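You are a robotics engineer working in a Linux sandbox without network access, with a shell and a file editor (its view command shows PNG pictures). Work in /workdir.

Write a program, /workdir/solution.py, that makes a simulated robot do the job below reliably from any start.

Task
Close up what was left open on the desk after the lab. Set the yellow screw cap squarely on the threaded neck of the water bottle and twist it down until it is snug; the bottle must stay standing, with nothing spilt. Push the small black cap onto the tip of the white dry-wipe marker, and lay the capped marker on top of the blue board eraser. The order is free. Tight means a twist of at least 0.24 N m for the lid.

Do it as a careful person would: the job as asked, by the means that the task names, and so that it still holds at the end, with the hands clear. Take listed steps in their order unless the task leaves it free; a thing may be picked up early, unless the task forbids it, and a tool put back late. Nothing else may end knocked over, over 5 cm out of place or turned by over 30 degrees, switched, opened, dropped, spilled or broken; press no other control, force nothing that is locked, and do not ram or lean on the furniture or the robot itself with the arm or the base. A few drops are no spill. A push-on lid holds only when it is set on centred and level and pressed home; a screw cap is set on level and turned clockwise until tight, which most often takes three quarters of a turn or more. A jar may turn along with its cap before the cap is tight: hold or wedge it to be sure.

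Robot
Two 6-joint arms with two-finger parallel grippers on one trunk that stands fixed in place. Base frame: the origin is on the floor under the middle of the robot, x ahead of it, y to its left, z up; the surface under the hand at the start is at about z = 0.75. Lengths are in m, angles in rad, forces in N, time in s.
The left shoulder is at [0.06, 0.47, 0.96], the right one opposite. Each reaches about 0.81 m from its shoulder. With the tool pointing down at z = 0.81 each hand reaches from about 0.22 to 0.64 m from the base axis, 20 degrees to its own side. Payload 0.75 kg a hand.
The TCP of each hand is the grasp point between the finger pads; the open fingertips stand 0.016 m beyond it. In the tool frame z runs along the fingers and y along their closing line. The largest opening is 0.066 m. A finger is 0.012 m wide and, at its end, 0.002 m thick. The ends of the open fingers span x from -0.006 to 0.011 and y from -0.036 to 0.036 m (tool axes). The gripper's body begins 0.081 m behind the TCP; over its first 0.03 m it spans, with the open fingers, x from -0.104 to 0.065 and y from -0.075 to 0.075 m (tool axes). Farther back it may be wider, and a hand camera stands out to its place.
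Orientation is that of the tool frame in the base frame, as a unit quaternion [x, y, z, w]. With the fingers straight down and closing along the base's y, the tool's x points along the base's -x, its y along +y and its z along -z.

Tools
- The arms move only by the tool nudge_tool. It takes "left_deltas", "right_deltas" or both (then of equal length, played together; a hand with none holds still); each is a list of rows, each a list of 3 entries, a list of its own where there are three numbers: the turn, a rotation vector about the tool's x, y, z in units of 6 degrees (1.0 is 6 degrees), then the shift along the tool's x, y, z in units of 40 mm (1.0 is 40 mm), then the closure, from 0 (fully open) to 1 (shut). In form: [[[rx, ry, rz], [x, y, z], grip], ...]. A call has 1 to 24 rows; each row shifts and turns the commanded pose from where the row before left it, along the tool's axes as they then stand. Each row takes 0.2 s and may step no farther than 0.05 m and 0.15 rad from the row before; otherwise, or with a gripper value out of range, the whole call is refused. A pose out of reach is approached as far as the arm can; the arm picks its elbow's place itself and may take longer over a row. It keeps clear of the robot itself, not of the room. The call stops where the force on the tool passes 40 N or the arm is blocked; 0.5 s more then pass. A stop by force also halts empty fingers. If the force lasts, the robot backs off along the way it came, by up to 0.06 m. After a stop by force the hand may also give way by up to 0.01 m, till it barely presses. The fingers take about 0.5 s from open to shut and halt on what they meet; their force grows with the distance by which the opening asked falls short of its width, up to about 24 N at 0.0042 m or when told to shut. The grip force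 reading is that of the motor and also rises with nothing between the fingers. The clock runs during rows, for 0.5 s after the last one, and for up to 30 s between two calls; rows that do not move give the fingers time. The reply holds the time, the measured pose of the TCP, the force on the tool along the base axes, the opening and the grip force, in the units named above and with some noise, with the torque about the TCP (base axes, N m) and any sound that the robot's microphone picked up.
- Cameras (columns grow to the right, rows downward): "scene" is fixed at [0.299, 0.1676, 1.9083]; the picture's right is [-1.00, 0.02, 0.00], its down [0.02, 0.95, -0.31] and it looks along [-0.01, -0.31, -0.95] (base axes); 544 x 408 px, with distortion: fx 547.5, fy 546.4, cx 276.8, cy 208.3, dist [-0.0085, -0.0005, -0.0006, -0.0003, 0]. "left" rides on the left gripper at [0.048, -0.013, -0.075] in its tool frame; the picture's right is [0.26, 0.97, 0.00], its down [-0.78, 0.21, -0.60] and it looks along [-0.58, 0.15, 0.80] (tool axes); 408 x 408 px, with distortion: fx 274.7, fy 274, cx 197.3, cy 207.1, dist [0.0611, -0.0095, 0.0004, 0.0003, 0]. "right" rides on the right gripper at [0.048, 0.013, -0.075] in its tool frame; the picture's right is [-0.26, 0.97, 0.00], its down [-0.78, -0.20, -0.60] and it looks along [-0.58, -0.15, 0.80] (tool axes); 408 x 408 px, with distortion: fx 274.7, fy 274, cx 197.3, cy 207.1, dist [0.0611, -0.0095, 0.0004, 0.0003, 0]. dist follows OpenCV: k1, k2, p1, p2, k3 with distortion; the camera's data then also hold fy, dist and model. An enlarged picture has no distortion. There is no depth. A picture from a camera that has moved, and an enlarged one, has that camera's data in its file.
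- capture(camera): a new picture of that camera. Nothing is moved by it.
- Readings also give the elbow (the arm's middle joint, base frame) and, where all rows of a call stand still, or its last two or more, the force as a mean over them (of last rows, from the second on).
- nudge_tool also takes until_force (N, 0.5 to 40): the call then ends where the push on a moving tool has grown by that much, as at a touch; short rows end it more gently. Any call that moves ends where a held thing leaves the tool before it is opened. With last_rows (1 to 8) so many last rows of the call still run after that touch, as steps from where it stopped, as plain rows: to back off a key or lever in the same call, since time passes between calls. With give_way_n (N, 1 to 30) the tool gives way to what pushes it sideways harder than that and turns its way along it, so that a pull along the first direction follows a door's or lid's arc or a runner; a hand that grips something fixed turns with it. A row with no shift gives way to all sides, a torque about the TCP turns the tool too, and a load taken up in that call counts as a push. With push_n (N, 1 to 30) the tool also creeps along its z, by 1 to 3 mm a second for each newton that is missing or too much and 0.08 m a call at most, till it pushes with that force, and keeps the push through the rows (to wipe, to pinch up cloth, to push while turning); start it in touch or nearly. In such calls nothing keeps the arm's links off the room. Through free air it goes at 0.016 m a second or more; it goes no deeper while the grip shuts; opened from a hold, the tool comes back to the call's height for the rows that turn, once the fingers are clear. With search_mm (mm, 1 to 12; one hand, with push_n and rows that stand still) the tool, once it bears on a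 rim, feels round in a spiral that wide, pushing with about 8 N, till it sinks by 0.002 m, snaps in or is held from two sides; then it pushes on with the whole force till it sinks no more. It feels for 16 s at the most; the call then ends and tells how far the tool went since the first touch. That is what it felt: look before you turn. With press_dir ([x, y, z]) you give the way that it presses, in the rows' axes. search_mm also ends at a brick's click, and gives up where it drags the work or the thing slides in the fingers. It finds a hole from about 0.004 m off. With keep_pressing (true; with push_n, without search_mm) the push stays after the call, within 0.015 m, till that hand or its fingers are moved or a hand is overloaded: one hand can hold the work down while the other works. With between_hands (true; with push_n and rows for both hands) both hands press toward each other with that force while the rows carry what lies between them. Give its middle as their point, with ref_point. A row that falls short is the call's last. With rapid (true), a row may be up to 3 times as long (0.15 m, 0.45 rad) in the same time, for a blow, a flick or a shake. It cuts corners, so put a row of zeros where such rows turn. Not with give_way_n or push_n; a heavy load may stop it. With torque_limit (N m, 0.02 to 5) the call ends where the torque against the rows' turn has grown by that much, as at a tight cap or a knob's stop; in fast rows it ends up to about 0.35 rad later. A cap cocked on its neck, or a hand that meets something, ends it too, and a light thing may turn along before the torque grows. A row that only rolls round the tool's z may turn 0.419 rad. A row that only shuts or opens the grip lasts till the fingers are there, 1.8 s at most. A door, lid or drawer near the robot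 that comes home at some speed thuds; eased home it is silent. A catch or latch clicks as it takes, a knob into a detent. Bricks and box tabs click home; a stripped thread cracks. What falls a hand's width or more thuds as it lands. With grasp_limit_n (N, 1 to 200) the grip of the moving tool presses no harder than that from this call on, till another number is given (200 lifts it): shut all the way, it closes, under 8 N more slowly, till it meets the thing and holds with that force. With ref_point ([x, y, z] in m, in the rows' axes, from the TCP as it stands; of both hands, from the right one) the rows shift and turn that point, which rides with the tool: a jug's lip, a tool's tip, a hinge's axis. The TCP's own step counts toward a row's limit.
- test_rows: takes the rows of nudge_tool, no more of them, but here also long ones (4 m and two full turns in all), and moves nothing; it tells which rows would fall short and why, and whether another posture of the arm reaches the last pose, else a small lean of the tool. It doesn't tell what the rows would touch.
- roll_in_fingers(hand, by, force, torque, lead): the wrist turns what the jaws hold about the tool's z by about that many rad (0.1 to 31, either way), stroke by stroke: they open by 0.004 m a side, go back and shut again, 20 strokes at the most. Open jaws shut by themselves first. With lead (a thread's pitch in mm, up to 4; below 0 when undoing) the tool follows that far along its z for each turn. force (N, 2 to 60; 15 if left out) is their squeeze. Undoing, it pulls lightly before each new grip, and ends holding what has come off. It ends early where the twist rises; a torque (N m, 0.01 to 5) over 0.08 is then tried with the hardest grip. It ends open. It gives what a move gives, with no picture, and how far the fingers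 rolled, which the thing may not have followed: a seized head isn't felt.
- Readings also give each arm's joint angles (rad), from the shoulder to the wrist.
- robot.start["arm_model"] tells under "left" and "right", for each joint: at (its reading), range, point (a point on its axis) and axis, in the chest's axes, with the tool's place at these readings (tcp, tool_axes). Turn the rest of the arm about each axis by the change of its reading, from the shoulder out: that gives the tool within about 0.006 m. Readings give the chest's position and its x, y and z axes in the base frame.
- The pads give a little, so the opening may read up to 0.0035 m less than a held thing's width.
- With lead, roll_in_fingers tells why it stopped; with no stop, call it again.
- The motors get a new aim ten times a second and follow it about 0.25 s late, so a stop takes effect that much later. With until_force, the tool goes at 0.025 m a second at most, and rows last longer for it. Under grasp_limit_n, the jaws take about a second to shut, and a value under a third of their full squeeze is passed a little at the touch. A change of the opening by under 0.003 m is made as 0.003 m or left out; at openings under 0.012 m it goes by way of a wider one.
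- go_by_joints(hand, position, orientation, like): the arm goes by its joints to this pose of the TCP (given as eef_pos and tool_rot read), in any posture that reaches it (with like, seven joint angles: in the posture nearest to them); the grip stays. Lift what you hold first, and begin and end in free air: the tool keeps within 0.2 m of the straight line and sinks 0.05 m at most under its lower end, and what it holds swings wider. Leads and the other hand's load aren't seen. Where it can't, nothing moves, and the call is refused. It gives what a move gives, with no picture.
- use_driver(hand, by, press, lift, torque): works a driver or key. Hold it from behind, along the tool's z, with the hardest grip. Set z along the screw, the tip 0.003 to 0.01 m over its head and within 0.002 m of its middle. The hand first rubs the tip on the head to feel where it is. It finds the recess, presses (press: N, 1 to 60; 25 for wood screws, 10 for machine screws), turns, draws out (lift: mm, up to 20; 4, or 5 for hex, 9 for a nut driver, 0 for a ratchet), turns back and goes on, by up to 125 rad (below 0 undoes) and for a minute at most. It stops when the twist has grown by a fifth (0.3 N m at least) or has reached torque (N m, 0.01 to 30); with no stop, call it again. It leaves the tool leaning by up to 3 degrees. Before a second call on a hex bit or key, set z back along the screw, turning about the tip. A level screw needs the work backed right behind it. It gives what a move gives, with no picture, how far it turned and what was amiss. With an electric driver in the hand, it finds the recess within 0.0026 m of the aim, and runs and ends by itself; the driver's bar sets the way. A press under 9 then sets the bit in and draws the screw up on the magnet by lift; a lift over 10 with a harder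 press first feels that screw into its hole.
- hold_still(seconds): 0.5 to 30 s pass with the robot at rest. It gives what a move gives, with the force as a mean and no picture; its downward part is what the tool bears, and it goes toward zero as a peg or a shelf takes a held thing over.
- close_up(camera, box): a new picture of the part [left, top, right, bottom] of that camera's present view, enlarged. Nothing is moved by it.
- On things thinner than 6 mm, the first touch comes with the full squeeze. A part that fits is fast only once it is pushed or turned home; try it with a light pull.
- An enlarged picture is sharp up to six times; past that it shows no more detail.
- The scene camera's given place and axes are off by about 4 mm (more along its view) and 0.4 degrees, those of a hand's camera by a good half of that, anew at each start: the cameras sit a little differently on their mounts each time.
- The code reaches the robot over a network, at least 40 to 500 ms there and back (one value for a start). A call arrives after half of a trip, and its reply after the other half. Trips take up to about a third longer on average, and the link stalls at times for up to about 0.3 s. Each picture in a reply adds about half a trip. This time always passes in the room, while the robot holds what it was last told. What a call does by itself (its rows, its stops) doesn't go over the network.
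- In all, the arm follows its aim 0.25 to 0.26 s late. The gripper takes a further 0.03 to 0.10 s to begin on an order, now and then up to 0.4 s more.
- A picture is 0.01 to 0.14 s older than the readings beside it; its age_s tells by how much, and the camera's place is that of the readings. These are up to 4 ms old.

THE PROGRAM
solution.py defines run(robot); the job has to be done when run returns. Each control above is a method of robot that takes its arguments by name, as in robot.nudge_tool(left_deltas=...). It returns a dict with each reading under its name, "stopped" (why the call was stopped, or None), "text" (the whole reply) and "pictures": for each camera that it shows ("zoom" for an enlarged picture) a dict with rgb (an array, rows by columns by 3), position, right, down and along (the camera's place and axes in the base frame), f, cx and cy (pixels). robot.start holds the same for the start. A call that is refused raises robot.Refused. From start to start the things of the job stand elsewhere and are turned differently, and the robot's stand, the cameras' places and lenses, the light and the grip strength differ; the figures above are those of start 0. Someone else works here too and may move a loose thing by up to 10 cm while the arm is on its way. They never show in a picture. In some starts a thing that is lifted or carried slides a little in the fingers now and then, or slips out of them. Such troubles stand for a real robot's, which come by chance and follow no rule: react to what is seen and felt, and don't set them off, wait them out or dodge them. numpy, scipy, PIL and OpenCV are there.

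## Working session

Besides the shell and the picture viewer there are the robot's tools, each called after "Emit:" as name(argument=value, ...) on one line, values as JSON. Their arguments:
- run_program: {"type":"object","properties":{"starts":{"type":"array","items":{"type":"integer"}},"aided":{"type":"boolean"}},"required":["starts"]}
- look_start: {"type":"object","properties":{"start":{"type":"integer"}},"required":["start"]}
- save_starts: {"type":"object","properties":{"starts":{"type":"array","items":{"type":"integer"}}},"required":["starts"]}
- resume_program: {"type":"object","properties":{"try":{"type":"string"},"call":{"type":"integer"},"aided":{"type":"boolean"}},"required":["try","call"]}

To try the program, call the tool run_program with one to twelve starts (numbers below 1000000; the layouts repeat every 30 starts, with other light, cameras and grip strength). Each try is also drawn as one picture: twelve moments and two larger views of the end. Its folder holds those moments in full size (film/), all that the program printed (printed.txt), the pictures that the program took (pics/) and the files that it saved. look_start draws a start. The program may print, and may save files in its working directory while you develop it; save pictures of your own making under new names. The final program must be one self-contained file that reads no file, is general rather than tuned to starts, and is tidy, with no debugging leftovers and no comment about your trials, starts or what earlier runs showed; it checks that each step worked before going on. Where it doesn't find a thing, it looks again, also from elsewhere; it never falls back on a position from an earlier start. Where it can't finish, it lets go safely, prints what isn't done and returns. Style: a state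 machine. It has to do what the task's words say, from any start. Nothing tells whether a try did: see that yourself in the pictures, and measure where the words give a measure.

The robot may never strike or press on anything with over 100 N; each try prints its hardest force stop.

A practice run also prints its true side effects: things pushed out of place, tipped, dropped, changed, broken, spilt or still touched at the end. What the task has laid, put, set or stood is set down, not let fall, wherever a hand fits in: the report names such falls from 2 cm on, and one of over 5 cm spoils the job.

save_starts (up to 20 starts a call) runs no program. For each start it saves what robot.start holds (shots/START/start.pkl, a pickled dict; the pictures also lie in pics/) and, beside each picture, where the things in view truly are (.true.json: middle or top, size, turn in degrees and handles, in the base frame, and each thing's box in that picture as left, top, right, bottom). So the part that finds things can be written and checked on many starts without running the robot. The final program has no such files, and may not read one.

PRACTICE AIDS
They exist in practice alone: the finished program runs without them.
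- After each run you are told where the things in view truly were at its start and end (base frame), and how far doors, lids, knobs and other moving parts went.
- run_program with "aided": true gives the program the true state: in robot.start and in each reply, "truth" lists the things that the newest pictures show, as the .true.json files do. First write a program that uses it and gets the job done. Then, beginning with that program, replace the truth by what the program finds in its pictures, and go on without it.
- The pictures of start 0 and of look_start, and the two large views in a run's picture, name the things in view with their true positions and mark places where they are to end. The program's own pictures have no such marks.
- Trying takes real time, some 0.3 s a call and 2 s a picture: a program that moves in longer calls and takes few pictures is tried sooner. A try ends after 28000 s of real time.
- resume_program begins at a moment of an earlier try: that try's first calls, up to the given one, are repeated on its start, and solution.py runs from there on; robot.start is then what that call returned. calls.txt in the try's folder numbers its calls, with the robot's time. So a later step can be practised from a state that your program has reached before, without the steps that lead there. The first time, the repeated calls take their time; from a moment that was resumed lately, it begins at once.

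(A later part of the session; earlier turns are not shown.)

```bash
cd /workdir && ls runs/048_start22 && cat runs/048_start22/out.txt 2>/dev/null | head -120; cat runs/048_start22/printed.txt | head -150
```

```text
calls.txt
cases.pkl
desk.pkl
film
film.png
fits0.png
fits1.png
fits2.png
fits3.png
log.pkl
out.txt
pics
printed.txt
snap_0.pkl
snap_142.pkl
snap_170.pkl
snap_216.pkl
snap_23.pkl
snap_334.pkl
snap_357.pkl
snap_510.pkl
snap_543.pkl
snap_553.pkl
snap_562.pkl
snap_586.pkl
snap_6.pkl
snap_60.pkl
snap_603.pkl
snap_645.pkl
snap_758.pkl
snap_767.pkl
snap_88.pkl
solution.py
== start call 0 t 0 real 0
== survey call 6 t 4.3 real 9
      fit 8 seat_camera [-3.1  -1.38  1.99] [ 0. -0. -0.] 1.00 0.98
      look 8 right True [4.94 0.5  0.9 ] [-1.02  0.95  0.35]
      look 10 right True [-0.96  0.97  0.84] [ 0.37  0.01 -0.21]
      look 12 right True [-0.48  0.57 -0.33] [-0.11  0.02 -0.06]
      look 14 right True [ 0.04 -0.2  -0.02] [-0.08  0.    0.04]
      platform 0.1840734211450272
      found bottle [ 306.67 -344.99  856.5 ] tilt 0.0 az 0
      found eraser [ 394.89 -231.94  764.  ] tilt 0.0 az 0
      found screw cap [ 243.42 -309.44  756.5 ] tilt 0.0 az 0
      found marker [541.86 -69.3  758.5 ] tilt 90.0 az 45
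      found marker cap [ 383.67 -124.62  767.  ] tilt 0.0 az 0
      look 18 right True [ 0.44  0.66 -0.31] [-0.13 -0.   -0.06]
      fit 19 fit_resting [0.37 0.25 0.  ] [0. 0. 0.] 1.00 0.97
      fit 19 fit_resting [0. 0. 0.] [0. 0. 0.] 1.00 0.97
      look 22 right True [-0.29 -0.02 -0.18] [-0.09 -0.1   0.03]
      fit 23 fit_resting [0.09 0.42 0.  ] [ 0.  0. -0.] 1.00 0.66
      fit 23 fit_resting [-0.  0.  0.] [ 0.  0. -0.] 1.00 0.66
== lay_down call 23 t 37.3 real 60
   marker pick p[0.527, -0.084, 0.77] lean15 az45 q[ 1.   0.   0.9 -0.1] | put p[0.516, -0.211, 0.77] lean15 az112 q[ 1.3  0.3  1.  -1.7]
      look 27 right True [ 0.09 -0.21  0.14] [-0.   -0.06  0.06]
      fit 28 fit_resting [0.39 1.05 0.  ] [ 0.  0. -0.] 1.00 0.88
      look 31 right True [-0.03 -0.25 -0.26] [ 0.02  0.03 -0.11]
      fit 32 fit_resting [ 0.1  -0.13  0.  ] [0.   0.   0.01] 1.00 0.90
      settle True in 7 40 err [-0.48  0.56  0.23] [-0.14  0.14  0.08] F [-19.4, -14.7, 2.9] T [0.23, -0.2, -0.04] w 0.0331
      grip 41 0.0158 23.0
      fit 43 fit_in_hand [0.28 0.54 0.37] [ 0.01 -0.02 -0.28] 0.69 0.99
      in hand True moved [-0.65 -0.12 -0.24] [ 0.07 -0.02  0.27] middle [541.21 -70.71 793.34] tilt 91.1 az 45
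      truth marker [0.54, -0.075, 0.793] yaw -45.0 tilt 90 [0.782, 0.805] 
      look 46 right True [-0.49 -0.15 -0.11] [ 0.05  0.11 -0.02]
      fit 47 fit_in_hand [-0.07  0.16 -0.38] [ 0.12  0.05 -0.14] 0.68 0.99
      in hand True moved [-0.1  -0.15  0.28] [ 0.03 -0.13  0.13] middle [ 508.66 -191.77  800.64] tilt 89.8 az 112
      truth marker [0.507, -0.196, 0.801] yaw 23.0 tilt 89 [0.789, 0.814] 
      hover True in 3 50 err [2.66 1.4  5.84] [ 0.28 -0.81  0.07] F [10.0, 3.0, -0.3] T [-0.17, 0.28, 0.16] w 0.0158
      truth marker [0.506, -0.196, 0.758] yaw 23.0 tilt 90 [0.747, 0.77] 
      believed [ 507.81 -191.57  758.5 ]
      look 59 right True [ 0.1   0.13 -0.08] [ 0.01 -0.09 -0.01]
      fit 60 fit_resting [0.04 0.16 0.  ] [0.   0.   0.51] 1.00 0.86
== stand_up call 60 t 78.8 real 128
   marker pick p[0.509, -0.196, 0.765] lean40 az-67 q[ 1.  -0.6  1.4 -1. ] | put p[0.511, -0.198, 0.806] lean50 az120 q[ 1.1  0.8  1.4 -2.1]
      look 63 right True [ 0.4  -0.43  0.47] [-0.09 -0.08 -0.09]
      fit 64 fit_resting [ 0.86 -1.15  0.  ] [0.   0.   0.11] 1.00 0.81
      settle True in 1 66 err [-0.06  0.48  0.44] [-0.    0.12  0.08] F [4.4, 5.0, 3.9] T [-0.3, 0.11, -0.15] w 0.0329
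      grip 67 0.0158 23.1
      fit 69 fit_in_hand [ 0.19  0.31 -1.54] [-0.54 -0.23 -0.12] 0.67 0.96
      in hand True moved [-1.56 -0.46  1.52] [-0.08  0.59  0.1 ] middle [ 507.83 -192.92  797.5 ] tilt 90.8 az 113
      truth marker [0.505, -0.196, 0.799] yaw 22.0 tilt 90 [0.788, 0.811] 
      look 74 right True [-0.2   0.01 -0.61] [-0.05  0.12  0.01]
      fit 75 fit_in_hand [-0.14 -0.18 -0.02] [-0.24  0.05 -0.  ] 0.67 0.96
      in hand True moved [-0.05  0.03  0.1 ] [-0.11  0.18  0.13] middle [ 507.96 -190.82  857.47] tilt 0.3 az 87
      truth marker [0.507, -0.197, 0.858] yaw 57.0 tilt 0 [0.797, 0.92] 
      hover True in 5 80 err [1.24 0.3  2.32] [-0.02 -0.35 -0.08] F [6.8, 2.7, -3.6] T [-0.04, -0.26, -0.25] w 0.0158
      truth marker [0.506, -0.198, 0.811] yaw 57.0 tilt 0 [0.75, 0.872] 
      believed [ 506.81 -192.51  811.5 ]
      look 87 right True [-0.27 -0.28  0.01] [ 0.01 -0.01 -0.  ]
      fit 88 fit_resting [ 1.   -2.12  0.  ] [ 0.  0. -0.] 1.00 0.76
== set_cap_on call 88 t 111.6 real 182
      look 92 right True [ 0.   -0.39 -0.09] [0.07 0.04 0.02]
      fit 93 fit_resting [-0.29  0.12  0.  ] [0. 0. 0.] 1.00 0.65
      look 96 right True [0.19 0.02 0.09] [ 0.    0.01 -0.02]
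      fit 97 fit_resting [0.12 0.01 0.  ] [0. 0. 0.] 1.00 0.69
      settle True in 7 105 err [-0.02 -0.93 -0.32] [-0.27  0.27  0.01] F [-12.3, -12.2, 2.6] T [0.31, -0.22, -0.06] w 0.0379
      grip 106 0.018 23.1
      fit 108 fit_in_hand [ 0.04  0.11 -0.95] [ 0.47  0.08 -0.  ] 0.55 1.00
      in hand True moved [ 0.04 -0.06  0.95] [ 0.04 -0.48  0.  ] middle [ 386.56 -122.01  813.93] tilt 0.6 az -46
      truth marker cap [0.386, -0.126, 0.815] yaw -45.0 tilt 0 [0.798, 0.832] 
      look 111 right True [ 0.13 -0.01 -0.23] [-0.08  0.1  -0.19]
      fit 112 fit_resting [-0.33  0.95  0.  ] [0. 0. 0.] 1.00 0.86
      fit 114 fit_in_hand [ 0.05 -0.01 -0.03] [ 0.03 -0.11  0.  ] 0.54 0.91
      in hand True moved [-0.   -0.02  0.03] [ 0.02 -0.11  0.  ] middle [ 510.55 -193.91  905.26] tilt 0.7 az 177
      truth marker cap [0.507, -0.199, 0.906] yaw -120.0 tilt 1 [0.889, 0.923] 
      look 115 right True [-0.06 -0.07 -0.02] [0.04 0.01 0.14]
      fit 116 fit_resting [ 0.2  -0.01  0.  ] [0. 0. 0.] 1.00 0.85
      hover True in 3 119 err [-0.    0.07  2.92] [ 0.15 -0.39 -0.07] F [10.5, 5.8, 1.3] T [-0.12, 0.33, 0.02] w 0.018
      hover True in 4 124 err [0.52 0.52 3.67] [ 0.21 -0.32 -0.1 ] F [12.8, 7.2, 2.9] T [-0.25, 0.26, 0.0] w 0.018
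      hover True in 9 135 err [0.99 0.27 4.11] [ 0.26 -0.51 -0.16] F [0.4, 1.1, -0.5] T [-0.29, 0.27, 0.02] w 0.018
      truth marker cap [0.505, -0.198, 0.868] yaw -121.0 tilt 0 [0.851, 0.885] 
== press_cap call 142 t 168.3 real 285
      look 143 right True [-0.08  0.12  0.2 ] [ 0.01  0.03 -0.  ]
      fit 144 fit_resting [0.06 0.33 0.  ] [ 0.  0. -0.] 1.00 0.73
      hover True in 9 154 err [0.89 0.77 3.33] [ 0.23 -0.44  0.05] F [13.0, 8.0, 3.1] T [-0.13, 0.35, 0.01] w 0.0077
      ! 164 None ['heard: snap']
      look 169 right True [ 0.07  0.19 -0.04] [-0.01 -0.05  0.03]
      fit 170 fit_resting [-0.48 -0.13  0.  ] [ 0.  0. -0.] 1.00 0.87
== lay_on_eraser call 170 t 202.1 real 337
   marker pick p[0.51, -0.205, 0.812] lean55 az105 q[1.4 1.  1.2 1. ] | put p[0.39, -0.223, 0.798] lean35 az-61 q[ 1.7 -0.6  1.2  2.3]
      look 175 right True [-0.07  0.21 -0.35] [-0.02  0.04  0.  ]
      fit 176 fit_resting [ 1.02 -1.96  0.  ] [0. 0. 0.] 0.77 0.59
      look 179 right True [-0.26 -0.2   0.03] [ 0.01 -0.02  0.02]
      fit 180 fit_resting [ 1.41 -5.09  0.  ] [ 0.  0. -0.] 0.70 0.48
      settle True in 11 192 err [-0.05  0.05 -0.73] [0.22 0.27 0.34] F [-17.1, -1.7, 3.3] T [-0.07, -0.29, -0.32] w 0.0331
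      grip 193 0.0156 23.1
      fit 195 fit_in_hand [ 0.66 -1.32  2.93] [-1.81 -0.56 -0.01] 0.40 0.52
      in hand True moved [ 2.8   0.23 -1.03] [-0.04 -1.9  -0.05] middle [ 511.95 -199.85  868.77] tilt 2.3 az 112
      truth marker [0.508, -0.198, 0.86] yaw 56.0 tilt 1 [0.799, 0.921] 
      look 198 right True [ 0.03  0.02 -0.2 ] [-0.05 -0.03 -0.01]
      fit 199 fit_resting [0.05 0.35 0.  ] [ 0.    0.   -0.03] 0.76 0.87
      look 202 right True [ 0.15  0.1  -0.09] [-0.05 -0.08 -0.12]
      fit 203 fit_in_hand [ 0.    0.46 -7.22] [3.72 2.05 0.24] 0.41 0.66
      in hand True moved [ 1.42 -0.07  1.78] [-0.13  4.24 -0.19] middle [ 387.71 -216.59  829.98] tilt 85.8 az 119
      truth marker [0.39, -0.228, 0.826] yaw 31.0 tilt 88 [0.812, 0.841] 
      hover True in 5 208 err [0.87 2.19 5.09] [ 0.56 -0.54  0.12] F [6.1, 9.5, -2.0] T [0.01, 0.13, -0.11] w 0.0156
      truth marker [0.39, -0.23, 0.787] yaw 29.0 tilt 90 [0.774, 0.799] 
      believed [ 387.33 -219.05  786.5 ]
      look 215 right True [-0.01 -0.12  0.08] [-0.07  0.01 -0.  ]
      fit 216 fit_resting [ 2.92 -5.25  0.  ] [ 0.    0.   -0.02] 0.65 0.72
== shift_bottle call 216 t 252.9 real 408
      look 220 right True [ 0.44  0.21 -0.21] [0.07 0.02 0.04]
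      fit 221 fit_resting [-0.2   0.25  0.  ] [ 0.  0. -0.] 1.00 0.98
      look 224 right True [ 0.    0.08 -0.03] [-0.05 -0.06 -0.02]
      fit 225 fit_resting [0.08 0.07 0.  ] [ 0.  0. -0.] 1.00 0.93
      settle True in 2 228 err [-0.42  0.25  0.1 ] [0.04 0.01 0.03] F [-1.0, 1.1, 4.1] T [0.05, -0.06, -0.04] w 0.0456
      grip 229 0.0269 22.7
      fit 230 fit_in_hand [-0.39  0.01  0.  ] [ 0. -0. -0.] 0.53 0.91
      in hand True moved [0.33 0.2  0.  ] [-0. -0.  0.] middle [ 305.93 -344.24  856.5 ] tilt 0.0 az -60
      truth bottle [0.303, -0.348, 0.857] yaw -56.0 tilt 0 [0.75, 0.963] 
      fit 232 fit_in_hand [ 0.03 -0.03 -0.37] [ 0.  0. -0.] 0.54 0.93
      in hand True moved [-0.01 -0.04  0.37] [-0. -0.  0.] middle [ 308.35 -343.3   868.87] tilt 0.3 az -149
      truth bottle [0.306, -0.346, 0.87] yaw -56.0 tilt 1 [0.763, 0.976] 
```

```bash
cd /workdir && sed -n 120,330p runs/048_start22/out.txt | cut -c1-200
```

```text
      truth bottle [0.306, -0.346, 0.87] yaw -56.0 tilt 1 [0.763, 0.976] 
      fit 234 fit_in_hand [ 0.02 -0.03 -0.04] [ 0.  0. -0.] 0.54 0.91
      in hand True moved [-0.01 -0.04  0.04] [-0. -0.  0.] middle [ 310.68 -341.93  866.7 ] tilt 0.6 az -149
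      truth bottle [0.308, -0.345, 0.867] yaw -56.0 tilt 1 [0.76, 0.974] 
      fit 236 fit_in_hand [ 0.02  0.   -0.05] [ 0.  0. -0.] 0.54 0.94
      in hand True moved [-0.02 -0.01  0.05] [-0. -0.  0.] middle [ 313.61 -336.79  866.14] tilt 0.6 az -146
      truth bottle [0.311, -0.34, 0.867] yaw -56.0 tilt 1 [0.76, 0.974] 
      fit 238 fit_in_hand [ 0.02  0.01 -0.06] [ 0.  0. -0.] 0.54 0.96
      in hand True moved [-0.02  0.    0.06] [-0. -0.  0.] middle [ 317.5  -334.69  866.15] tilt 0.6 az -150
      truth bottle [0.315, -0.338, 0.867] yaw -56.0 tilt 1 [0.76, 0.974] 
      fit 240 fit_in_hand [ 0.02  0.02 -0.06] [ 0.  0. -0.] 0.54 0.97
      in hand True moved [-0.02  0.    0.06] [-0. -0.  0.] middle [ 320.41 -325.8   865.92] tilt 0.6 az -147
      truth bottle [0.318, -0.329, 0.867] yaw -56.0 tilt 1 [0.76, 0.974] 
      fit 242 fit_in_hand [ 0.02  0.01 -0.05] [ 0.  0. -0.] 0.54 0.96
      in hand True moved [-0.02  0.    0.05] [-0. -0.  0.] middle [ 324.23 -318.67  865.63] tilt 0.6 az -150
      truth bottle [0.322, -0.322, 0.866] yaw -56.0 tilt 1 [0.759, 0.973] 
      fit 244 fit_in_hand [ 0.02  0.01 -0.04] [0. 0. 0.] 0.54 0.96
      in hand True moved [-0.02 -0.    0.04] [-0. -0. -0.] middle [ 324.58 -310.63  866.81] tilt 0.2 az -168
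      truth bottle [0.322, -0.314, 0.868] yaw -56.0 tilt 1 [0.761, 0.974] 
      fit 246 fit_in_hand [ 0.02 -0.02  0.01] [ 0.  0. -0.] 0.54 0.96
      in hand True moved [-0.01 -0.03 -0.01] [-0. -0.  0.] middle [ 324.82 -301.86  866.28] tilt 0.4 az -168
      truth bottle [0.322, -0.305, 0.867] yaw -56.0 tilt 1 [0.76, 0.974] 
      fit 248 fit_in_hand [ 0.02  0.01 -0.09] [ 0.  0. -0.] 0.54 0.96
      in hand True moved [-0.02  0.    0.09] [-0. -0.  0.] middle [ 325.36 -294.08  866.08] tilt 0.5 az -174
      truth bottle [0.323, -0.297, 0.867] yaw -56.0 tilt 1 [0.76, 0.974] 
      fit 250 fit_in_hand [ 0.02 -0.01 -0.  ] [ 0.  0. -0.] 0.54 0.96
      in hand True moved [-0.01 -0.02  0.  ] [-0. -0.  0.] middle [ 325.34 -286.28  865.63] tilt 0.5 az 178
      truth bottle [0.323, -0.289, 0.866] yaw -56.0 tilt 1 [0.759, 0.974] 
      fit 252 fit_in_hand [ 0.02  0.   -0.06] [ 0.  0. -0.] 0.54 0.96
      in hand True moved [-0.02 -0.01  0.06] [-0. -0.  0.] middle [ 320.75 -278.18  866.05] tilt 0.5 az -149
      truth bottle [0.318, -0.282, 0.867] yaw -56.0 tilt 1 [0.76, 0.974] 
      fit 254 fit_in_hand [ 0.02  0.01 -0.06] [ 0.  0. -0.] 0.54 0.99
      in hand True moved [-0.02 -0.    0.06] [-0. -0.  0.] middle [ 314.34 -269.89  865.77] tilt 0.5 az -149
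      truth bottle [0.312, -0.273, 0.867] yaw -56.0 tilt 1 [0.76, 0.974] 
      fit 256 fit_in_hand [ 0.02  0.01 -0.04] [ 0.  0. -0.] 0.54 0.97
      in hand True moved [-0.02 -0.    0.04] [-0. -0.  0.] middle [ 309.02 -260.47  866.11] tilt 0.5 az -156
      truth bottle [0.306, -0.264, 0.867] yaw -56.0 tilt 1 [0.76, 0.974] 
      fit 258 fit_in_hand [ 0.02  0.01 -0.05] [ 0.  0. -0.] 0.54 0.99
      in hand True moved [-0.02  0.    0.05] [-0. -0.  0.] middle [ 303.64 -252.39  865.58] tilt 0.1 az 37
      truth bottle [0.301, -0.255, 0.867] yaw -56.0 tilt 0 [0.76, 0.973] 
      fit 260 fit_in_hand [ 0.02  0.   -0.03] [ 0.  0. -0.] 0.54 0.99
      in hand True moved [-0.02 -0.01  0.03] [-0. -0.  0.] middle [ 298.62 -242.74  867.98] tilt 0.7 az -166
      truth bottle [0.296, -0.246, 0.869] yaw -56.0 tilt 1 [0.762, 0.976] 
      fit 262 fit_in_hand [ 0.02  0.   -0.03] [ 0.  0. -0.] 0.54 0.99
      in hand True moved [-0.02 -0.01  0.03] [-0. -0.  0.] middle [ 290.54 -234.54  868.24] tilt 0.8 az -150
      truth bottle [0.288, -0.238, 0.869] yaw -56.0 tilt 1 [0.762, 0.976] 
      fit 264 fit_in_hand [ 0.02  0.   -0.03] [ 0.  0. -0.] 0.54 0.99
      in hand True moved [-0.02 -0.01  0.03] [-0. -0.  0.] middle [ 285.58 -227.41  865.68] tilt 0.3 az -138
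      truth bottle [0.283, -0.23, 0.867] yaw -56.0 tilt 1 [0.76, 0.973] 
      fit 266 fit_in_hand [ 0.02  0.   -0.04] [ 0.  0. -0.] 0.54 0.99
      in hand True moved [-0.02 -0.01  0.04] [-0. -0.  0.] middle [ 280.76 -219.7   864.56] tilt 0.2 az -154
      truth bottle [0.278, -0.223, 0.866] yaw -56.0 tilt 0 [0.759, 0.973] 
      fit 268 fit_in_hand [ 0.02  0.   -0.03] [ 0.  0. -0.] 0.54 0.97
      in hand True moved [-0.01 -0.01  0.03] [-0. -0.  0.] middle [ 275.93 -212.69  864.73] tilt 0.4 az 148
      truth bottle [0.274, -0.216, 0.866] yaw -56.0 tilt 1 [0.759, 0.973] 
      fit 270 fit_in_hand [ 0.02  0.   -0.06] [ 0.  0. -0.] 0.54 0.99
      in hand True moved [-0.02 -0.01  0.06] [-0. -0.  0.] middle [ 272.38 -204.03  863.73] tilt 0.4 az 139
      truth bottle [0.27, -0.207, 0.865] yaw -56.0 tilt 1 [0.758, 0.972] 
      fit 272 fit_in_hand [ 0.02 -0.   -0.03] [ 0.  0. -0.] 0.54 0.99
      in hand True moved [-0.01 -0.01  0.03] [-0. -0.  0.] middle [ 272.12 -193.56  863.72] tilt 0.4 az 146
      truth bottle [0.27, -0.196, 0.865] yaw -56.0 tilt 1 [0.758, 0.972] 
      fit 274 fit_in_hand [ 0.02  0.   -0.03] [ 0.  0. -0.] 0.54 0.97
      in hand True moved [-0.01 -0.01  0.03] [-0. -0.  0.] middle [ 272.73 -182.22  864.77] tilt 0.5 az 148
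      truth bottle [0.271, -0.185, 0.866] yaw -56.0 tilt 1 [0.759, 0.973] 
      fit 276 fit_in_hand [ 0.02 -0.   -0.05] [ 0.  0. -0.] 0.54 0.97
      in hand True moved [-0.02 -0.01  0.05] [-0. -0.  0.] middle [ 271.96 -171.38  864.  ] tilt 0.5 az 143
      truth bottle [0.27, -0.174, 0.865] yaw -56.0 tilt 1 [0.758, 0.972] 
      fit 278 fit_in_hand [ 0.02  0.   -0.06] [ 0.  0. -0.] 0.54 1.00
      in hand True moved [-0.02 -0.01  0.06] [-0. -0.  0.] middle [ 272.33 -160.54  864.37] tilt 0.5 az 133
      truth bottle [0.27, -0.163, 0.866] yaw -56.0 tilt 0 [0.759, 0.973] 
      fit 280 fit_in_hand [ 0.02 -0.   -0.02] [ 0.  0. -0.] 0.54 0.99
      in hand True moved [-0.02 -0.01  0.02] [-0. -0.  0.] middle [ 276.6  -151.8   864.61] tilt 0.2 az 156
      truth bottle [0.275, -0.155, 0.866] yaw -56.0 tilt 0 [0.759, 0.973] 
      fit 282 fit_in_hand [ 0.02  0.01 -0.08] [ 0.  0. -0.] 0.54 1.00
      in hand True moved [-0.02 -0.    0.08] [-0. -0.  0.] middle [ 280.98 -143.4   864.42] tilt 0.2 az 123
      truth bottle [0.279, -0.146, 0.866] yaw -55.0 tilt 0 [0.759, 0.973] 
      fit 284 fit_in_hand [ 0.02  0.   -0.07] [ 0.  0. -0.] 0.54 1.00
      in hand True moved [-0.02 -0.01  0.07] [-0. -0.  0.] middle [ 284.38 -136.34  864.58] tilt 0.3 az 95
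      truth bottle [0.283, -0.139, 0.866] yaw -55.0 tilt 0 [0.759, 0.973] 
      fit 286 fit_in_hand [ 0.02  0.01 -0.04] [ 0.  0. -0.] 0.54 1.00
      in hand True moved [-0.02 -0.01  0.04] [-0. -0.  0.] middle [ 288.74 -127.16  865.26] tilt 0.3 az 105
      truth bottle [0.287, -0.13, 0.867] yaw -55.0 tilt 0 [0.76, 0.973] 
      fit 288 fit_in_hand [ 0.02  0.01 -0.06] [ 0.  0. -0.] 0.54 1.00
      in hand True moved [-0.02 -0.    0.06] [-0. -0.  0.] middle [ 294.77 -121.49  864.51] tilt 0.3 az 177
      truth bottle [0.293, -0.125, 0.866] yaw -55.0 tilt 1 [0.759, 0.973] 
      fit 290 fit_in_hand [ 0.02  0.   -0.04] [ 0.  0. -0.] 0.54 1.00
      in hand True moved [-0.02 -0.01  0.04] [-0. -0.  0.] middle [ 297.74 -117.2   865.25] tilt 0.3 az 135
      truth bottle [0.296, -0.12, 0.867] yaw -55.0 tilt 0 [0.76, 0.974] 
      fit 292 fit_in_hand [ 0.02  0.   -0.01] [ 0.  0. -0.] 0.54 1.00
      in hand True moved [-0.02 -0.01  0.01] [-0. -0.  0.] middle [ 302.95 -111.81  865.52] tilt 0.3 az 112
      truth bottle [0.301, -0.115, 0.867] yaw -56.0 tilt 0 [0.76, 0.974] 
      fit 294 fit_in_hand [ 0.02  0.01 -0.05] [ 0.  0. -0.] 0.54 1.00
      in hand True moved [-0.02 -0.    0.05] [-0. -0.  0.] middle [ 309.39 -105.03  865.01] tilt 0.3 az -156
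      truth bottle [0.308, -0.108, 0.867] yaw -56.0 tilt 0 [0.76, 0.974] 
      fit 296 fit_in_hand [ 0.02  0.01 -0.01] [ 0.  0. -0.] 0.54 1.00
      in hand True moved [-0.02 -0.    0.01] [-0. -0.  0.] middle [ 315.85 -102.17  865.4 ] tilt 0.2 az 155
      truth bottle [0.314, -0.105, 0.867] yaw -56.0 tilt 0 [0.761, 0.974] 
      fit 298 fit_in_hand [ 0.02  0.   -0.06] [ 0.  0. -0.] 0.54 1.00
      in hand True moved [-0.02 -0.01  0.06] [-0. -0.  0.] middle [323.7  -98.53 864.66] tilt 0.2 az 139
      truth bottle [0.322, -0.102, 0.867] yaw -56.0 tilt 0 [0.76, 0.973] 
      fit 300 fit_in_hand [ 0.02  0.01 -0.03] [ 0.  0. -0.] 0.54 1.00
      in hand True moved [-0.02 -0.    0.03] [-0. -0.  0.] middle [332.21 -94.6  864.47] tilt 0.1 az 130
      truth bottle [0.33, -0.098, 0.866] yaw -56.0 tilt 0 [0.76, 0.973] 
      fit 302 fit_in_hand [ 0.01 -0.   -0.01] [ 0.  0. -0.] 0.54 1.00
      in hand True moved [-0.01 -0.01  0.01] [-0. -0.  0.] middle [341.17 -90.23 864.14] tilt 0.2 az 132
      truth bottle [0.339, -0.093, 0.866] yaw -56.0 tilt 0 [0.759, 0.973] 
      fit 304 fit_in_hand [ 0.01 -0.   -0.04] [ 0.  0. -0.] 0.54 1.00
      in hand True moved [-0.01 -0.01  0.04] [-0. -0.  0.] middle [349.46 -87.36 865.41] tilt 0.7 az -167
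      truth bottle [0.348, -0.091, 0.867] yaw -56.0 tilt 1 [0.76, 0.974] 
      fit 306 fit_in_hand [ 0.01  0.01 -0.04] [ 0.  0. -0.] 0.54 1.00
      in hand True moved [-0.02  0.    0.04] [-0. -0.  0.] middle [356.83 -89.84 865.6 ] tilt 0.5 az 171
      truth bottle [0.355, -0.093, 0.867] yaw -56.0 tilt 1 [0.761, 0.974] 
      fit 308 fit_in_hand [ 0.01  0.   -0.04] [ 0.  0. -0.] 0.54 1.00
      in hand True moved [-0.01 -0.01  0.04] [-0. -0.  0.] middle [364.95 -90.31 865.62] tilt 0.4 az 166
      truth bottle [0.363, -0.094, 0.867] yaw -56.0 tilt 1 [0.76, 0.974] 
      fit 310 fit_in_hand [ 0.01  0.01 -0.01] [ 0.  0. -0.] 0.54 1.00
      in hand True moved [-0.01 -0.    0.01] [-0. -0.  0.] middle [372.67 -89.67 865.37] tilt 0.4 az 170
      truth bottle [0.371, -0.093, 0.867] yaw -56.0 tilt 1 [0.76, 0.974] 
      fit 312 fit_in_hand [ 0.01  0.   -0.04] [ 0.  0. -0.] 0.54 1.00
      in hand True moved [-0.01 -0.    0.04] [-0. -0.  0.] middle [376.98 -92.1  867.55] tilt 0.3 az -152
      truth bottle [0.375, -0.096, 0.87] yaw -56.0 tilt 0 [0.763, 0.976] 
      fit 314 fit_in_hand [ 0.02 -0.   -0.07] [ 0.  0. -0.] 0.54 0.99
      in hand True moved [-0.01 -0.01  0.07] [-0. -0.  0.] middle [379.46 -98.1  862.31] tilt 0.8 az 66
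      truth bottle [0.378, -0.101, 0.865] yaw -56.0 tilt 1 [0.758, 0.972] 
      look 317 right True [0.24 0.01 0.29] [ 0.06  0.08 -0.04]
      fit 318 fit_in_hand [ 0.02 -0.01 -0.05] [ 0.  0. -0.] 0.55 1.00
      in hand True moved [-0.01 -0.02  0.05] [-0. -0.  0.] middle [381.17 -96.11 864.11] tilt 0.4 az 69
      truth bottle [0.379, -0.099, 0.866] yaw -56.0 tilt 0 [0.76, 0.973] 
      hover True in 10 328 err [0.86 1.09 1.58] [ 0.13 -0.01 -0.03] F [-1.9, -1.3, -10.8] T [0.11, -0.28, 0.04] w 0.0269
      truth bottle [0.38, -0.1, 0.856] yaw -56.0 tilt 0 [0.75, 0.963] 
      believed [381.34 -96.07 856.5 ]
      look 333 right True [-0.07 -0.08  0.02] [-0.07  0.03  0.03]
      fit 334 fit_resting [ 0.05 -0.49  0.  ] [0. 0. 0.] 1.00 0.98
== steady_bottle call 334 t 340.1 real 591
      look 337 right True [-0.03 -0.07 -0.21] [0.02 0.05 0.  ]
      fit 338 fit_resting [-0.02  0.05  0.  ] [0. 0. 0.] 1.00 0.98
      fit 342 seat_camera [ 3.61 -0.73 -3.27] [ 0.  0. -0.] 1.00 0.75
      look 342 left True [-2.02 -3.   -4.78] [-0.02 -1.15 -0.55]
      fit 345 seat_camera [ 3.97 -0.66 -3.4 ] [ 0.  0. -0.] 1.00 0.90
      look 345 left True [0.55 3.32 4.  ] [ 0.03 -0.02 -0.16]
      look 348 left True [ 1.13 -0.23 -0.24] [-0.05 -0.01 -0.01]
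      look 349 right True [-1.15 -0.62  1.24] [-0.09 -0.01  0.02]
      fit 350 fit_resting [0.03 0.27 0.  ] [0. 0. 0.] 1.00 0.98
      settle True in 3 354 err [ 0.31 -0.5   0.28] [-0.09  0.02  0.01] F [-8.4, 8.9, 3.7] T [0.29, 0.02, 0.26] w 0.066
      grip 355 0.0516 22.2
      look 356 right True [-0.26  0.04  0.78] [ 0.   -0.07 -0.01]
      fit 357 fit_resting [ 0.51 -0.55  0.  ] [ 0.  0. -0.] 1.00 0.98
== set_lid_on call 357 t 362.9 real 628
      look 362 right True [0.38 0.31 0.11] [ 0.06 -0.06 -0.04]
      fit 363 fit_resting [-0.24  0.31  0.  ] [ 0.  0. -0.] 1.00 1.00
      look 366 right True [ 0.19  0.17 -0.08] [-0.01  0.01  0.03]
      fit 367 fit_resting [0.03 0.13 0.  ] [0. 0. 0.] 1.00 0.99
      settle True in 2 370 err [ 0.03 -0.03  0.43] [ 0.07 -0.13  0.2 ] F [2.2, 4.8, 7.6] T [-0.28, 0.24, 0.08] w 0.0461
      grip 371 0.0307 23.2
      fit 373 fit_in_hand [-0.06  0.08  0.13] [-0.    0.45  0.  ] 0.74 1.00
      in hand True moved [-0.   -0.08 -0.13] [-0.   -0.45 -0.  ] middle [ 246.55 -306.83  806.29] tilt 0.4 az -107
      truth screw cap [0.243, -0.309, 0.806] yaw -45.0 tilt 1 [0.799, 0.813] 
      look 378 right True [-0.09 -0.2   0.13] [ 0.04  0.05 -0.01]
      fit 379 fit_resting [-0.65 -2.57  0.  ] [ 0.  0. -0.] 0.97 0.93
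      fit 381 fit_in_hand [0.04 0.01 0.04] [-0.29  0.48 -0.  ] 0.74 0.99
      in hand True moved [ 0.1   0.01 -0.03] [-0.01 -0.56  0.  ] middle [381.32 -96.26 981.97] tilt 0.6 az 57
      truth screw cap [0.38, -0.099, 0.981] yaw -15.0 tilt 1 [0.975, 0.988] 
      look 382 right True [ 0.29  0.05 -0.22] [ 0.05 -0.07 -0.02]
      fit 383 fit_resting [0.18 0.21 0.  ] [ 0.  0. -0.] 0.85 0.95
      hover False in 13 396 err [1.11 1.1  8.5 ] [ 0.67 -0.56  0.15] F [-10.0, -12.5, -6.6] T [0.3, -0.19, 0.05] w 0.0307
      hover False in 13 411 err [1.4  1.72 4.81] [ 0.14 -0.23 -0.19] F [-10.8, -12.8, -5.9] T [0.29, -0.21, 0.0] w 0.0307
      hover False in 13 426 err [0.92 1.9  8.85] [ 0.62 -0.67  0.41] F [-6.7, -8.7, -7.7] T [0.21, -0.08, 0.02] w 0.0307
      hover False in 13 441 err [ 2.92  2.7  13.65] [ 1.15 -1.21 -0.09] F [-6.7, -8.9, -5.8] T [0.15, 0.02, 0.08] w 0.0307
      hover False in 13 457 err [2.69 1.49 8.49] [ 0.47 -0.78 -0.14] F [-7.4, -10.8, -5.0] T [0.04, 0.13, 0.03] w 0.0307
      fit 461 fit_in_hand [-0.28 -0.19  0.62] [-0.63  1.04 -0.  ] 0.73 0.99
      in hand True moved [-0.18  0.03 -0.63] [-0.02 -1.22 -0.  ] middle [382.48 -97.96 986.59] tilt 1.1 az 45
      truth screw cap [0.38, -0.101, 0.986] yaw -16.0 tilt 3 [0.978, 0.994] 
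      look 462 right True [-0.19  0.14  0.31] [-0.    0.04 -0.  ]
      fit 463 fit_resting [ 0.36 -0.37  0.  ] [0. 0. 0.] 0.92 0.91
      hover False in 13 476 err [-0.3  -0.    2.97] [-0.09 -0.02 -0.  ] F [-7.4, -9.1, -4.9] T [0.15, -0.01, 0.03] w 0.0307
      hover False in 13 491 err [ 4.69  3.61 17.59] [ 1.28 -1.77 -0.05] F [-8.2, -11.7, -7.0] T [0.33, -0.16, 0.06] w 0.0307
      hover False in 13 507 err [ 2.45  2.59 12.09] [ 0.72 -0.84  0.38] F [-9.1, -10.9, -6.5] T [0.26, -0.24, 0.02] w 0.0307
== screw_lid call 510 t 541.5 real 1038
screw_lid: the fingers have lost the screw cap
== recover call 543 t 589.7 real 1150
== survey call 553 t 609.4 real 1177
      look 556 right True [ 0.43  0.23 -0.19] [ 0.06  0.   -0.02]
      look 558 right True [-0.28  0.25 -0.24] [-0.06  0.01  0.03]
      look 560 right True [ 0.28  0.39 -0.16] [0.02 0.04 0.05]
      look 562 right True [ 0.07 -0.02  0.03] [-0.01 -0.03 -0.02]
      platform 0.18413760909471125
      found bottle [380.92 -98.83 859.  ] tilt 0.0 az 0
      found eraser [ 395.09 -232.37  764.  ] tilt 0.0 az 0
      found screw cap None
      found marker [ 389.96 -223.6   786.5 ] tilt 90.0 az 119
      found marker cap None
== steady_bottle call 562 t 627.2 real 1204
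      look 565 right True [0.33 0.04 0.02] [ 0.    0.01 -0.01]
      fit 566 fit_resting [ 2.83 -1.2   0.  ] [ 0.  0. -0.] 1.00 0.65
      look 570 left True [-0.35  0.26 -0.17] [ 0.13  0.03 -0.07]
      look 573 left True [0.09 0.07 0.17] [-0.04 -0.04  0.07]
      look 576 left True [-0.19  0.08  0.24] [-0.05  0.   -0.06]
      look 577 right True [0.19 0.53 0.02] [ 0.15 -0.07  0.18]
      fit 578 fit_resting [ 0.18 -0.4   0.  ] [ 0.  0. -0.] 1.00 0.68
      settle True in 4 583 err [ 0.76 -0.27  0.14] [-0.18 -0.04  0.18] F [-6.2, 5.5, 4.5] T [0.16, 0.06, 0.28] w 0.066
      grip 584 0.0514 22.7
      look 585 right True [-0.02  0.54 -0.67] [-0.09 -0.01  0.02]
      fit 586 fit_resting [ 0.99 -0.66  0.  ] [0. 0. 0.] 1.00 0.64
== grip_lid call 586 t 656.0 real 1247
      look 591 right True [-0.15 -0.22  0.05] [0.02 0.06 0.05]
      fit 592 fit_resting [-1.37 -0.99  0.  ] [ 0.  0. -0.] 1.00 0.85
      settle True in 9 602 err [ 0.15 -0.52 -0.65] [ 0.27 -0.5  -0.02] F [13.4, 15.3, 3.0] T [-0.24, 0.35, 0.05] w 0.0478
      grip 603 0.0305 23.0
== screw_lid call 603 t 680.0 real 1297
      look 641 right True [-0.18  0.1  -0.06] [-0.06 -0.03 -0.05]
      fit 642 fit_resting [-1.35  2.57  0.  ] [ 0.  0. -0.] 1.00 0.90
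```

```bash
cd /workdir && cat src/f_job.py
```

```text
# -------------------------------------------------------------------- skills

RIGHT_ASIDE = Pose([0.3, -0.6, 1.2], pointing(-30 * DEG))
LEFT_ASIDE = Pose([0.2, 0.3, 1.15], pointing(0))
LOOKOUTS = [[Pose(p, pointing(yaw * DEG, lean * DEG)) for *p, yaw, lean in poses] for poses in (
    [(0.27, -0.33, 1.12, 20, -15), (0.42, -0.34, 1.09, 120, -15), (0.38, -0.22, 1.08, 45, -8),
     (0.25, -0.18, 1.12, -40, -15)],
    [(0.24, -0.38, 1.17, 60, -10), (0.33, -0.4, 1.15, 0, -10), (0.43, -0.2, 1.06, -30, -10),
     (0.33, -0.14, 1.08, -90, -15)])]
BOTTLE_WEIGHT = 4.0
MOST_ALARMS = 2
ANY_SLIDE = np.r_[MM, 0.7 * MM, MM, 0.01, 0.06, 0.01, 4 * MM]
SLIDE_ACROSS = np.r_[3 * MM, 3 * MM, [1e-5] * 5]
SLIDE_DOWN = np.r_[0.3 * MM, 0.3 * MM, [1e-5] * 4, 20 * MM]


def centred(held):
    """The hold after the closing fingers have drawn the thing into their middle."""
    axis, spot = unit(held.axis * [1, 0, 1]), held.local(PADS)[2]
    return Pose((held.p + spot * held.axis) * [1, 0, 1] - spot * axis, frame(axis, held.R[:, 1]))


def fit_in_hand(view, shape, tool, held, spread):
    """Fits a thing that may have shifted between the pads, turned about them, and slid downward."""
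    def pose_of(x):
        return raised(tool @ Pose(PADS + x[:3], turn(x[3:6])) @ Pose(held.p - PADS, held.R), -x[6])

    return fit_outline([view], shape.parts, pose_of, spread, 6 * MM)


class Hands:
    """Looking at things, taking them and setting them down."""

    def __init__(self, robot):
        self.robot, self.desk, self.scene = robot, DeskMap(), View(robot.start["pictures"]["scene"])
        self.right, self.left = Arm(robot, "right", self.desk), Arm(robot, "left", self.desk)
        self.bottle = Thing("bottle", BOTTLE, is_yellow, 0.06)
        self.eraser = Thing("eraser", ERASER, is_blue, 0.2)
        self.lid = Thing("screw cap", LID, is_yellow, 0.25)
        self.marker = Thing("marker", MARKER, is_white, 0.3)
        self.cap = Thing("marker cap", CAP, is_black, 0.45)
        self.room = Room([self.bottle, self.eraser, self.lid, self.marker, self.cap])
        self.views, self.watchful = [], False
        self.carried = self.held = self.first_held = self.grip_width = self.taken_from = None

    def scene_box(self, points):
        pixels = self.scene.project(np.array(points))
        return np.maximum(pixels.min(0), 0), np.minimum(pixels.max(0), self.scene.size)

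    def scene_view(self, *window):
        return View(self.robot.close_up(camera="scene", box=[int(v) for v in window])["pictures"]["zoom"])

    def map_desk(self):
        """Takes the desk's grain from enlarged pictures of the scene camera."""
        low, high = self.scene_box([[x, y, DESK_Z] for x, y in (
            (0.17, -0.17), (0.51, 0.15), (0.78, -0.12), (0.5, -0.45), (0.17, -0.5))])
        size = np.array(self.scene.size)
        tile = size / 3
        lefts, tops = (np.clip(np.linspace(a, b - t, int(np.ceil((b - a) / (t - 8)))), 0, s - t)
                       for a, b, t, s in zip(low, high, tile, size))
        for left in lefts:
            for top in tops:
                self.desk.add(self.scene_view(left, top, left + tile[0], top + tile[1]))

    def watch_desk(self, view=None):
        """Checks in a view, by default one of the scene camera, that nobody has moved a thing."""
        if not self.watchful:
            return
        things = self.room.placed()
        if view is None:
            around = [thing.middle + 0.12 * heading(a) for thing in things for a in np.arange(4) * np.pi / 2]
            view = self.scene_view(*np.ravel(self.scene_box(around)))
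        if self.carried:
            view.hide(self.right.pose.place(self.load()), 3)
        for thing in things:
            if thing.alarms < MOST_ALARMS and thing.is_gone(without(view, set(things) - {thing})):
                before, thing.alarms = thing.pose, thing.alarms + 1
                thing.find([view])
                thing.pose = thing.pose or before
                raise Setback(f"the {thing.name} has been moved")

    def look_around(self):
        """Finds all things from above, from further places if one is missing."""
        self.views = []
        for lookouts in LOOKOUTS:
            for lookout in lookouts:
                self.travel(self.right, lookout)
                self.right.grip(FULL_OPENING)
                self.views.append(self.right.look())
            self.find_things()
            if not self.missing():
                break
        views = [without(view, self.room.placed()) for view in self.views]
        self.room.find_platform(views)
        self.room.map_bare_desk(views)

    def find_things(self):
        bottle, marker, views = self.bottle, self.marker, self.views
        bottle.find(views, CLOSED_BOTTLE)
        if bottle.pose is None or coverage(views, is_yellow, bottle.pose.place(turned((6, 216)))) < 0.6:
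            bottle.find(views, BOTTLE)
        views = [without(view, [] if bottle.pose is None else [bottle]) for view in views]
        self.eraser.find(views)
        marker.find(views, MARKER, CAPPED_MARKER)
        if marker.pose is not None:
            marker.shape = CAPPED_MARKER if darkness(views, marker.pose, 0.107) > 0.65 else MARKER
        for loose, is_off in ((self.lid, bottle.shape is BOTTLE), (self.cap, marker.shape is MARKER)):
            if is_off:
                loose.find(views)
            else:
                loose.pose = None

    def missing(self):
        put_on = {self.lid: self.bottle.shape is CLOSED_BOTTLE, self.cap: self.marker.shape is CAPPED_MARKER}
        return [thing for thing in self.room.things if thing.pose is None and not put_on.get(thing)]

    def load(self):
        """Points on what the right hand carries, in its tool frame."""
        return self.held.place(self.carried.shape.points) if self.carried else None

    def way(self, arm, goal, level=False):
        other, load = (self.left, self.load()) if arm is self.right else (self.right, None)
        self.room.mind(other, other.pose)
        legs = self.room.route(arm, arm.pose, goal, arm.opening, load, level=level)
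        if legs is None:
            raise Setback(f"no clear way for the {arm.side} arm")
        return legs

    def travel(self, arm, goal):
        for leg in self.way(arm, goal):
            arm.follow([arm.joints(pose) for pose in leg])
        self.watch_desk()

    def carry_low(self, goal):
        """Carries the bottle just clear of the desk, in short steps, watching whether it slides down."""
        arm, height = self.right, DESK_Z + lift_for(BOTTLE)
        stops = [arm.pose] + [pose for leg in self.way(arm, goal, level=True) for pose in leg]
        steps = [first.toward(second, share) for first, second in zip(stops, stops[1:]) for share in (0.5, 1)]
        for step in stops[:1] + steps:
            for _ in range(4):
                arm.follow([arm.joints(raised(step, height - (step @ self.held).p[2]))])
                if not self.sight_in_hand() or abs(self.held.p[2] - self.first_held.p[2]) > 4 * MM:
                    raise Setback("the bottle slides in the fingers")
                sag = height - (arm.pose @ self.held).p[2]
                arm.weight = np.clip(arm.weight + 0.2 * sag / MM, 0.1, 10)
                if sag < 5 * MM:
                    break
            else:
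                raise Setback("the bottle does not come clear of the desk")

    def close_view(self, shape, pose, margin):
        points = pose.place(np.vstack([part.body for part in shape.parts]))
        middle = (points.min(0) + points.max(0)) / 2
        return self.right.look(middle, 2 * (np.linalg.norm(points - middle, axis=1).max() + margin))

    def sight(self, thing, search=8 * MM):
        """Measures where a thing stands, close to where it is thought to be; gives the picture."""
        self.watch_desk(self.right.look())
        view = self.unblocked(self.close_view(thing.shape, thing.pose, search + 4 * MM), thing)
        fit = fit_resting([view], thing.shape, thing.pose, search)
        lacks_band = (thing is self.marker and not thing.upright and shows_band(view, fit.pose)
                      and band_contrast([view], fit.pose) < 0.25)
        if not fit.holds(0.18, 0.33) or lacks_band:
            raise Setback(f"the {thing.name} is not where it was")
        thing.pose = fit.pose
        return view

    def unblocked(self, view, thing):
        """The right camera's view, with the load and the things marked that stand in front of this one."""
        view = self.room.unblocked(view, thing)
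        if self.carried:
            view.hide((view.pose @ self.right.camera.inverse()).place(self.load()), int(1 + view.K[0, 0] / 120))
        return view

    def go_to_see(self, thing, stops):
        """Goes to that tool pose of those given which shows a thing best and nearest; tells whether any shows it."""
        arm, options = self.right, []
        for stop in stops:
            if self.room.clearance(arm, stop, arm.opening, self.load()) > 8 * MM:
                view = self.unblocked(arm.preview(stop), thing)
                share, distance = thing.share_in(view), np.linalg.norm(thing.middle - view.pose.p)
                if share > 0.35:
                    options.append((min(share, 0.8) - 2 * distance - 0.08 * effort(arm, arm.pose, stop), stop))
        if options:
            self.travel(arm, max(options, key=lambda option: option[0])[1])
        return bool(options)

    def examine(self, thing):
        """Goes to a place above a thing and looks how it stands; of a cap, also where its mouth and clip are."""
        top = flat(thing.middle) + thing.pose.place(thing.shape.points)[:, 2].max() * UP
        is_cap = thing.shape in (CAP, LID)
        stops = [Pose(top + height * UP - back * heading(yaw), pointing(yaw))
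                 for height, back in ((0.07, 0.04), (0.15, 0.04), (0.25, 0.04), (0.07, 0.07), (0.12, 0.11))
                 for yaw in np.arange(0, 2 * np.pi, np.pi / 6)]
        if is_cap:
            stops = [stop for stop in stops
                     if abs(end_on(thing.shape, thing.pose, stop.place(self.right.camera.p))) > 0.48]
        self.go_to_see(thing, stops)
        view = self.sight(thing)
        if is_cap:
            thing.pose = fit_resting([view], thing.shape, by_mouth(view, thing.shape, thing.pose), 6 * MM).pose
        if thing is self.cap and thing.upright:
            thing.pose = by_clip(view, thing.pose)

    def still_holds(self):
        return abs(self.right.opening - self.grip_width) < 4 * MM

    def check_hold(self):
        if not self.still_holds():
            raise Setback(f"the {self.carried.name} has slipped out of the fingers")

    def sight_in_hand(self, spread=None):
        """Measures how the carried thing sits in the fingers; tells whether it could be made out.

        The eraser's foam is squashed out of shape there.
        """
        self.check_hold()
        if self.carried is self.eraser:
            return False
        if spread is None:
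            spread = SLIDE_DOWN if self.carried is self.bottle else ANY_SLIDE
        shape, tool = self.carried.shape, self.right.pose
        view = self.close_view(shape, tool @ self.held, 10 * MM)
        for slide in (0, 5 * MM, 10 * MM, 15 * MM):
            guess = tool.inverse() @ (tool @ self.held).moved(-slide * UP)
            fit = fit_in_hand(view, shape, tool, guess, spread)
            if fit.holds(0.25, 0.7 if slide else 0.5):
                self.held = tool.inverse() @ fit.pose
                return True
        return False

    def close_on(self, arm, thing, grasp):
        """Brings the open fingers the last way around a thing and shuts them."""
        tool = tool_for(thing.pose, grasp.held, grasp.tool.R[:, 1])
        arm.move(backed(tool, 4 * MM), 0.01)
        arm.settle(tool, 0.7 * MM)
        limit, squash = (LIGHT_GRIP, 8 * MM) if thing is self.eraser else (FULL_GRIP, 0)
        arm.grip(0, limit)
        if abs(arm.opening + squash - width_in(thing.shape, grasp.held)) > 6.5 * MM:
            raise Setback(f"the fingers did not close on the {thing.name} as expected")

    def seize(self, thing, grasp):
        """Takes hold of a thing with the right hand, looking at it on the way."""
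        arm, opening = self.right, opening_for(thing.shape, grasp.held)
        for distance in (0.1, BACK_OFF):
            stop = backed(tool_for(thing.pose, grasp.held, grasp.tool.R[:, 1]), distance)
            if distance == BACK_OFF or self.room.clearance(arm, stop, opening) > 4 * MM:
                arm.grip(opening)
                self.travel(arm, stop)
                self.sight(thing)
        self.close_on(arm, thing, grasp)
        self.carried, self.held, self.grip_width = thing, centred(arm.pose.inverse() @ thing.pose), arm.opening
        self.taken_from, thing.pose = thing.pose, None

    def take(self, thing, grasp):
        arm = self.right
        self.seize(thing, grasp)
        if thing is self.bottle:
            self.sight_in_hand(SLIDE_ACROSS)
            arm.weight = BOTTLE_WEIGHT
        self.first_held = self.held
        arm.move(raised(arm.pose, lift_for(thing.shape)), 0.01)
        if not self.sight_in_hand() and thing is self.bottle:
            raise Setback("the bottle slides in the fingers")

    def let_go(self):
        """Opens the fingers and draws them back."""
        arm, shape = self.right, self.carried.shape
        self.carried, arm.weight = None, 0.0
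        arm.grip(opening_for(shape, self.held))
        arm.move(backed(arm.pose), 0.01)

    def put(self, goal, closing, support=None):
        """Carries the thing to a goal pose, on the desk or on a support, and sets it down there."""
        arm, thing, lift = self.right, self.carried, lift_for(self.carried.shape)
        if support is not None:
            on_support, over = support.pose.inverse() @ goal, tool_for(goal, self.held, closing)
            aside = np.linspace(-0.1, 0.1, 5)
            if self.go_to_see(support, [over.moved([x, y, z]) for x in aside for y in aside for z in (lift, 0.1)]):
                self.sight(support)
            goal = support.pose @ on_support
        self.travel(arm, raised(tool_for(goal, self.held, closing), lift))
        self.watch_desk(arm.look())
        self.sight_in_hand()
        tool = tool_for(goal, self.held, closing)
        if self.room.clearance(arm, tool, arm.opening, None, support, arm.joints(tool)) < -4 * MM:
            raise Setback(f"the {thing.name} has slid too far in the fingers")
        arm.hover(tool, 4 * MM, 0.8 * MM, self.held.p if goal.axis[2] > 0.9 else PADS)
        for _ in range(3):
            if arm.pose.p[2] > tool.p[2] - MM:
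                arm.dip(arm.pose.p[2] - tool.p[2] + 2 * MM)
        self.check_hold()
        thing.pose = Pose(goal.p + flat((arm.pose @ self.held).p - goal.p), goal.R)
        self.let_go()

    def put_back(self):
        """Sets the carried thing down where it was taken, or at the nearest place where the hand can."""
        arm, thing, origin = self.right, self.carried, self.taken_from
        self.draw_clear(UP)
        goals, spots = [origin], self.room.spots(thing, thing.shape.length / 2 + 0.02, 0, arm.pose.p)[:40:2]
        for spot in spots:
            goals += ([lying(thing.shape, spot, a) for a in np.arange(0, 2 * np.pi, np.pi / 4)]
                      if thing is self.marker else [Pose(origin.p + flat(spot - origin.p), origin.R)])
        for goal in goals:
            tools = [tool for tool in tools_for(goal, self.held)
                     if self.room.ease(arm, thing, self.held, tool) is not None]
            if tools:
                return self.put(goal, min(tools, key=lambda tool: effort(arm, arm.pose, tool)).R[:, 1])
        lowest = arm.pose.place(np.vstack([self.load(), hand_shape(round(arm.opening / MM))[0]]))[:, 2].min()
        middle = (arm.pose @ self.held).place(UP * thing.shape.length / 2)
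        self.travel(arm, arm.pose.moved(flat([*spots, origin.p][0] - middle) + UP * (DESK_Z + 0.012 - lowest)))
        return self.set_down_here()

    def set_down_here(self):
        """Lowers the carried thing as it hangs, in short steps that end on the desk, and lets go."""
        arm = self.right
        for _ in range(4):
            arm.dip(5 * MM)
        arm.weight = 0.0
        arm.relax()
        self.let_go()

    def draw_clear(self, direction):
        """Draws the right hand a little that way if it or its load is close to anything."""
        arm = self.right
        if self.room.clearance(arm, arm.pose, arm.opening, self.load(), q=arm.q) < 0:
            with suppress(Setback):
                arm.move(arm.pose.moved(0.03 * direction), 0.008)

    def height_over(self, base):
        return (self.right.pose @ self.held).p[2] - base.pose.p[2]

    def mate(self, base, closing, top, rim, depth):
        """Lowers the carried cap over its base, again and again until it sinks so deep past the rim.

        Where it comes to rest on the rim instead, that height tells how far it truly is from the camera.
        """
        arm = self.right

        def tool_at(height, aside=0.0):
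            return tool_for(base.pose.moved(UP * height + aside), self.held, closing)

        def sinks(start, end, within, aside=0.0):
            arm.hover(tool_at(start - MM, aside), 5 * MM, within, self.held.p)
            for _ in range(5):
                before = self.height_over(base)
                arm.dip(min(before - end + 5 * MM, 7 * MM))
                self.check_hold()
                if not end < self.height_over(base) < before - 0.8 * MM:
                    break
            return self.height_over(base) < end

        self.travel(arm, tool_at(top + 0.03))
        self.sight(base)
        for attempt in range(4):
            arm.move(tool_at(top + 0.012), 0.006)
            if not self.sight_in_hand():
                raise Setback(f"the {self.carried.name} sits badly in the fingers")
            self.sight(base, search=4 * MM)
            if top > rim and not sinks(top, top - 2.5 * MM, 0.8 * MM):
                continue
            for index in range(5):
                aside = heading(2.4 * index + attempt) * (index > 1) * (0.7 + 0.3 * attempt) * MM
                if sinks(rim, rim - depth + 0.7 * MM * attempt, 0.45 * MM, aside):
                    return
                if index == 0:
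                    sight_line, error = self.held.p - arm.camera.p, self.height_over(base) - rim
                    self.held = self.held.moved(sight_line / sight_line[2] * np.clip(error, -4 * MM, 4 * MM))
        raise Setback(f"the {self.carried.name} did not go onto the {base.name}")
```

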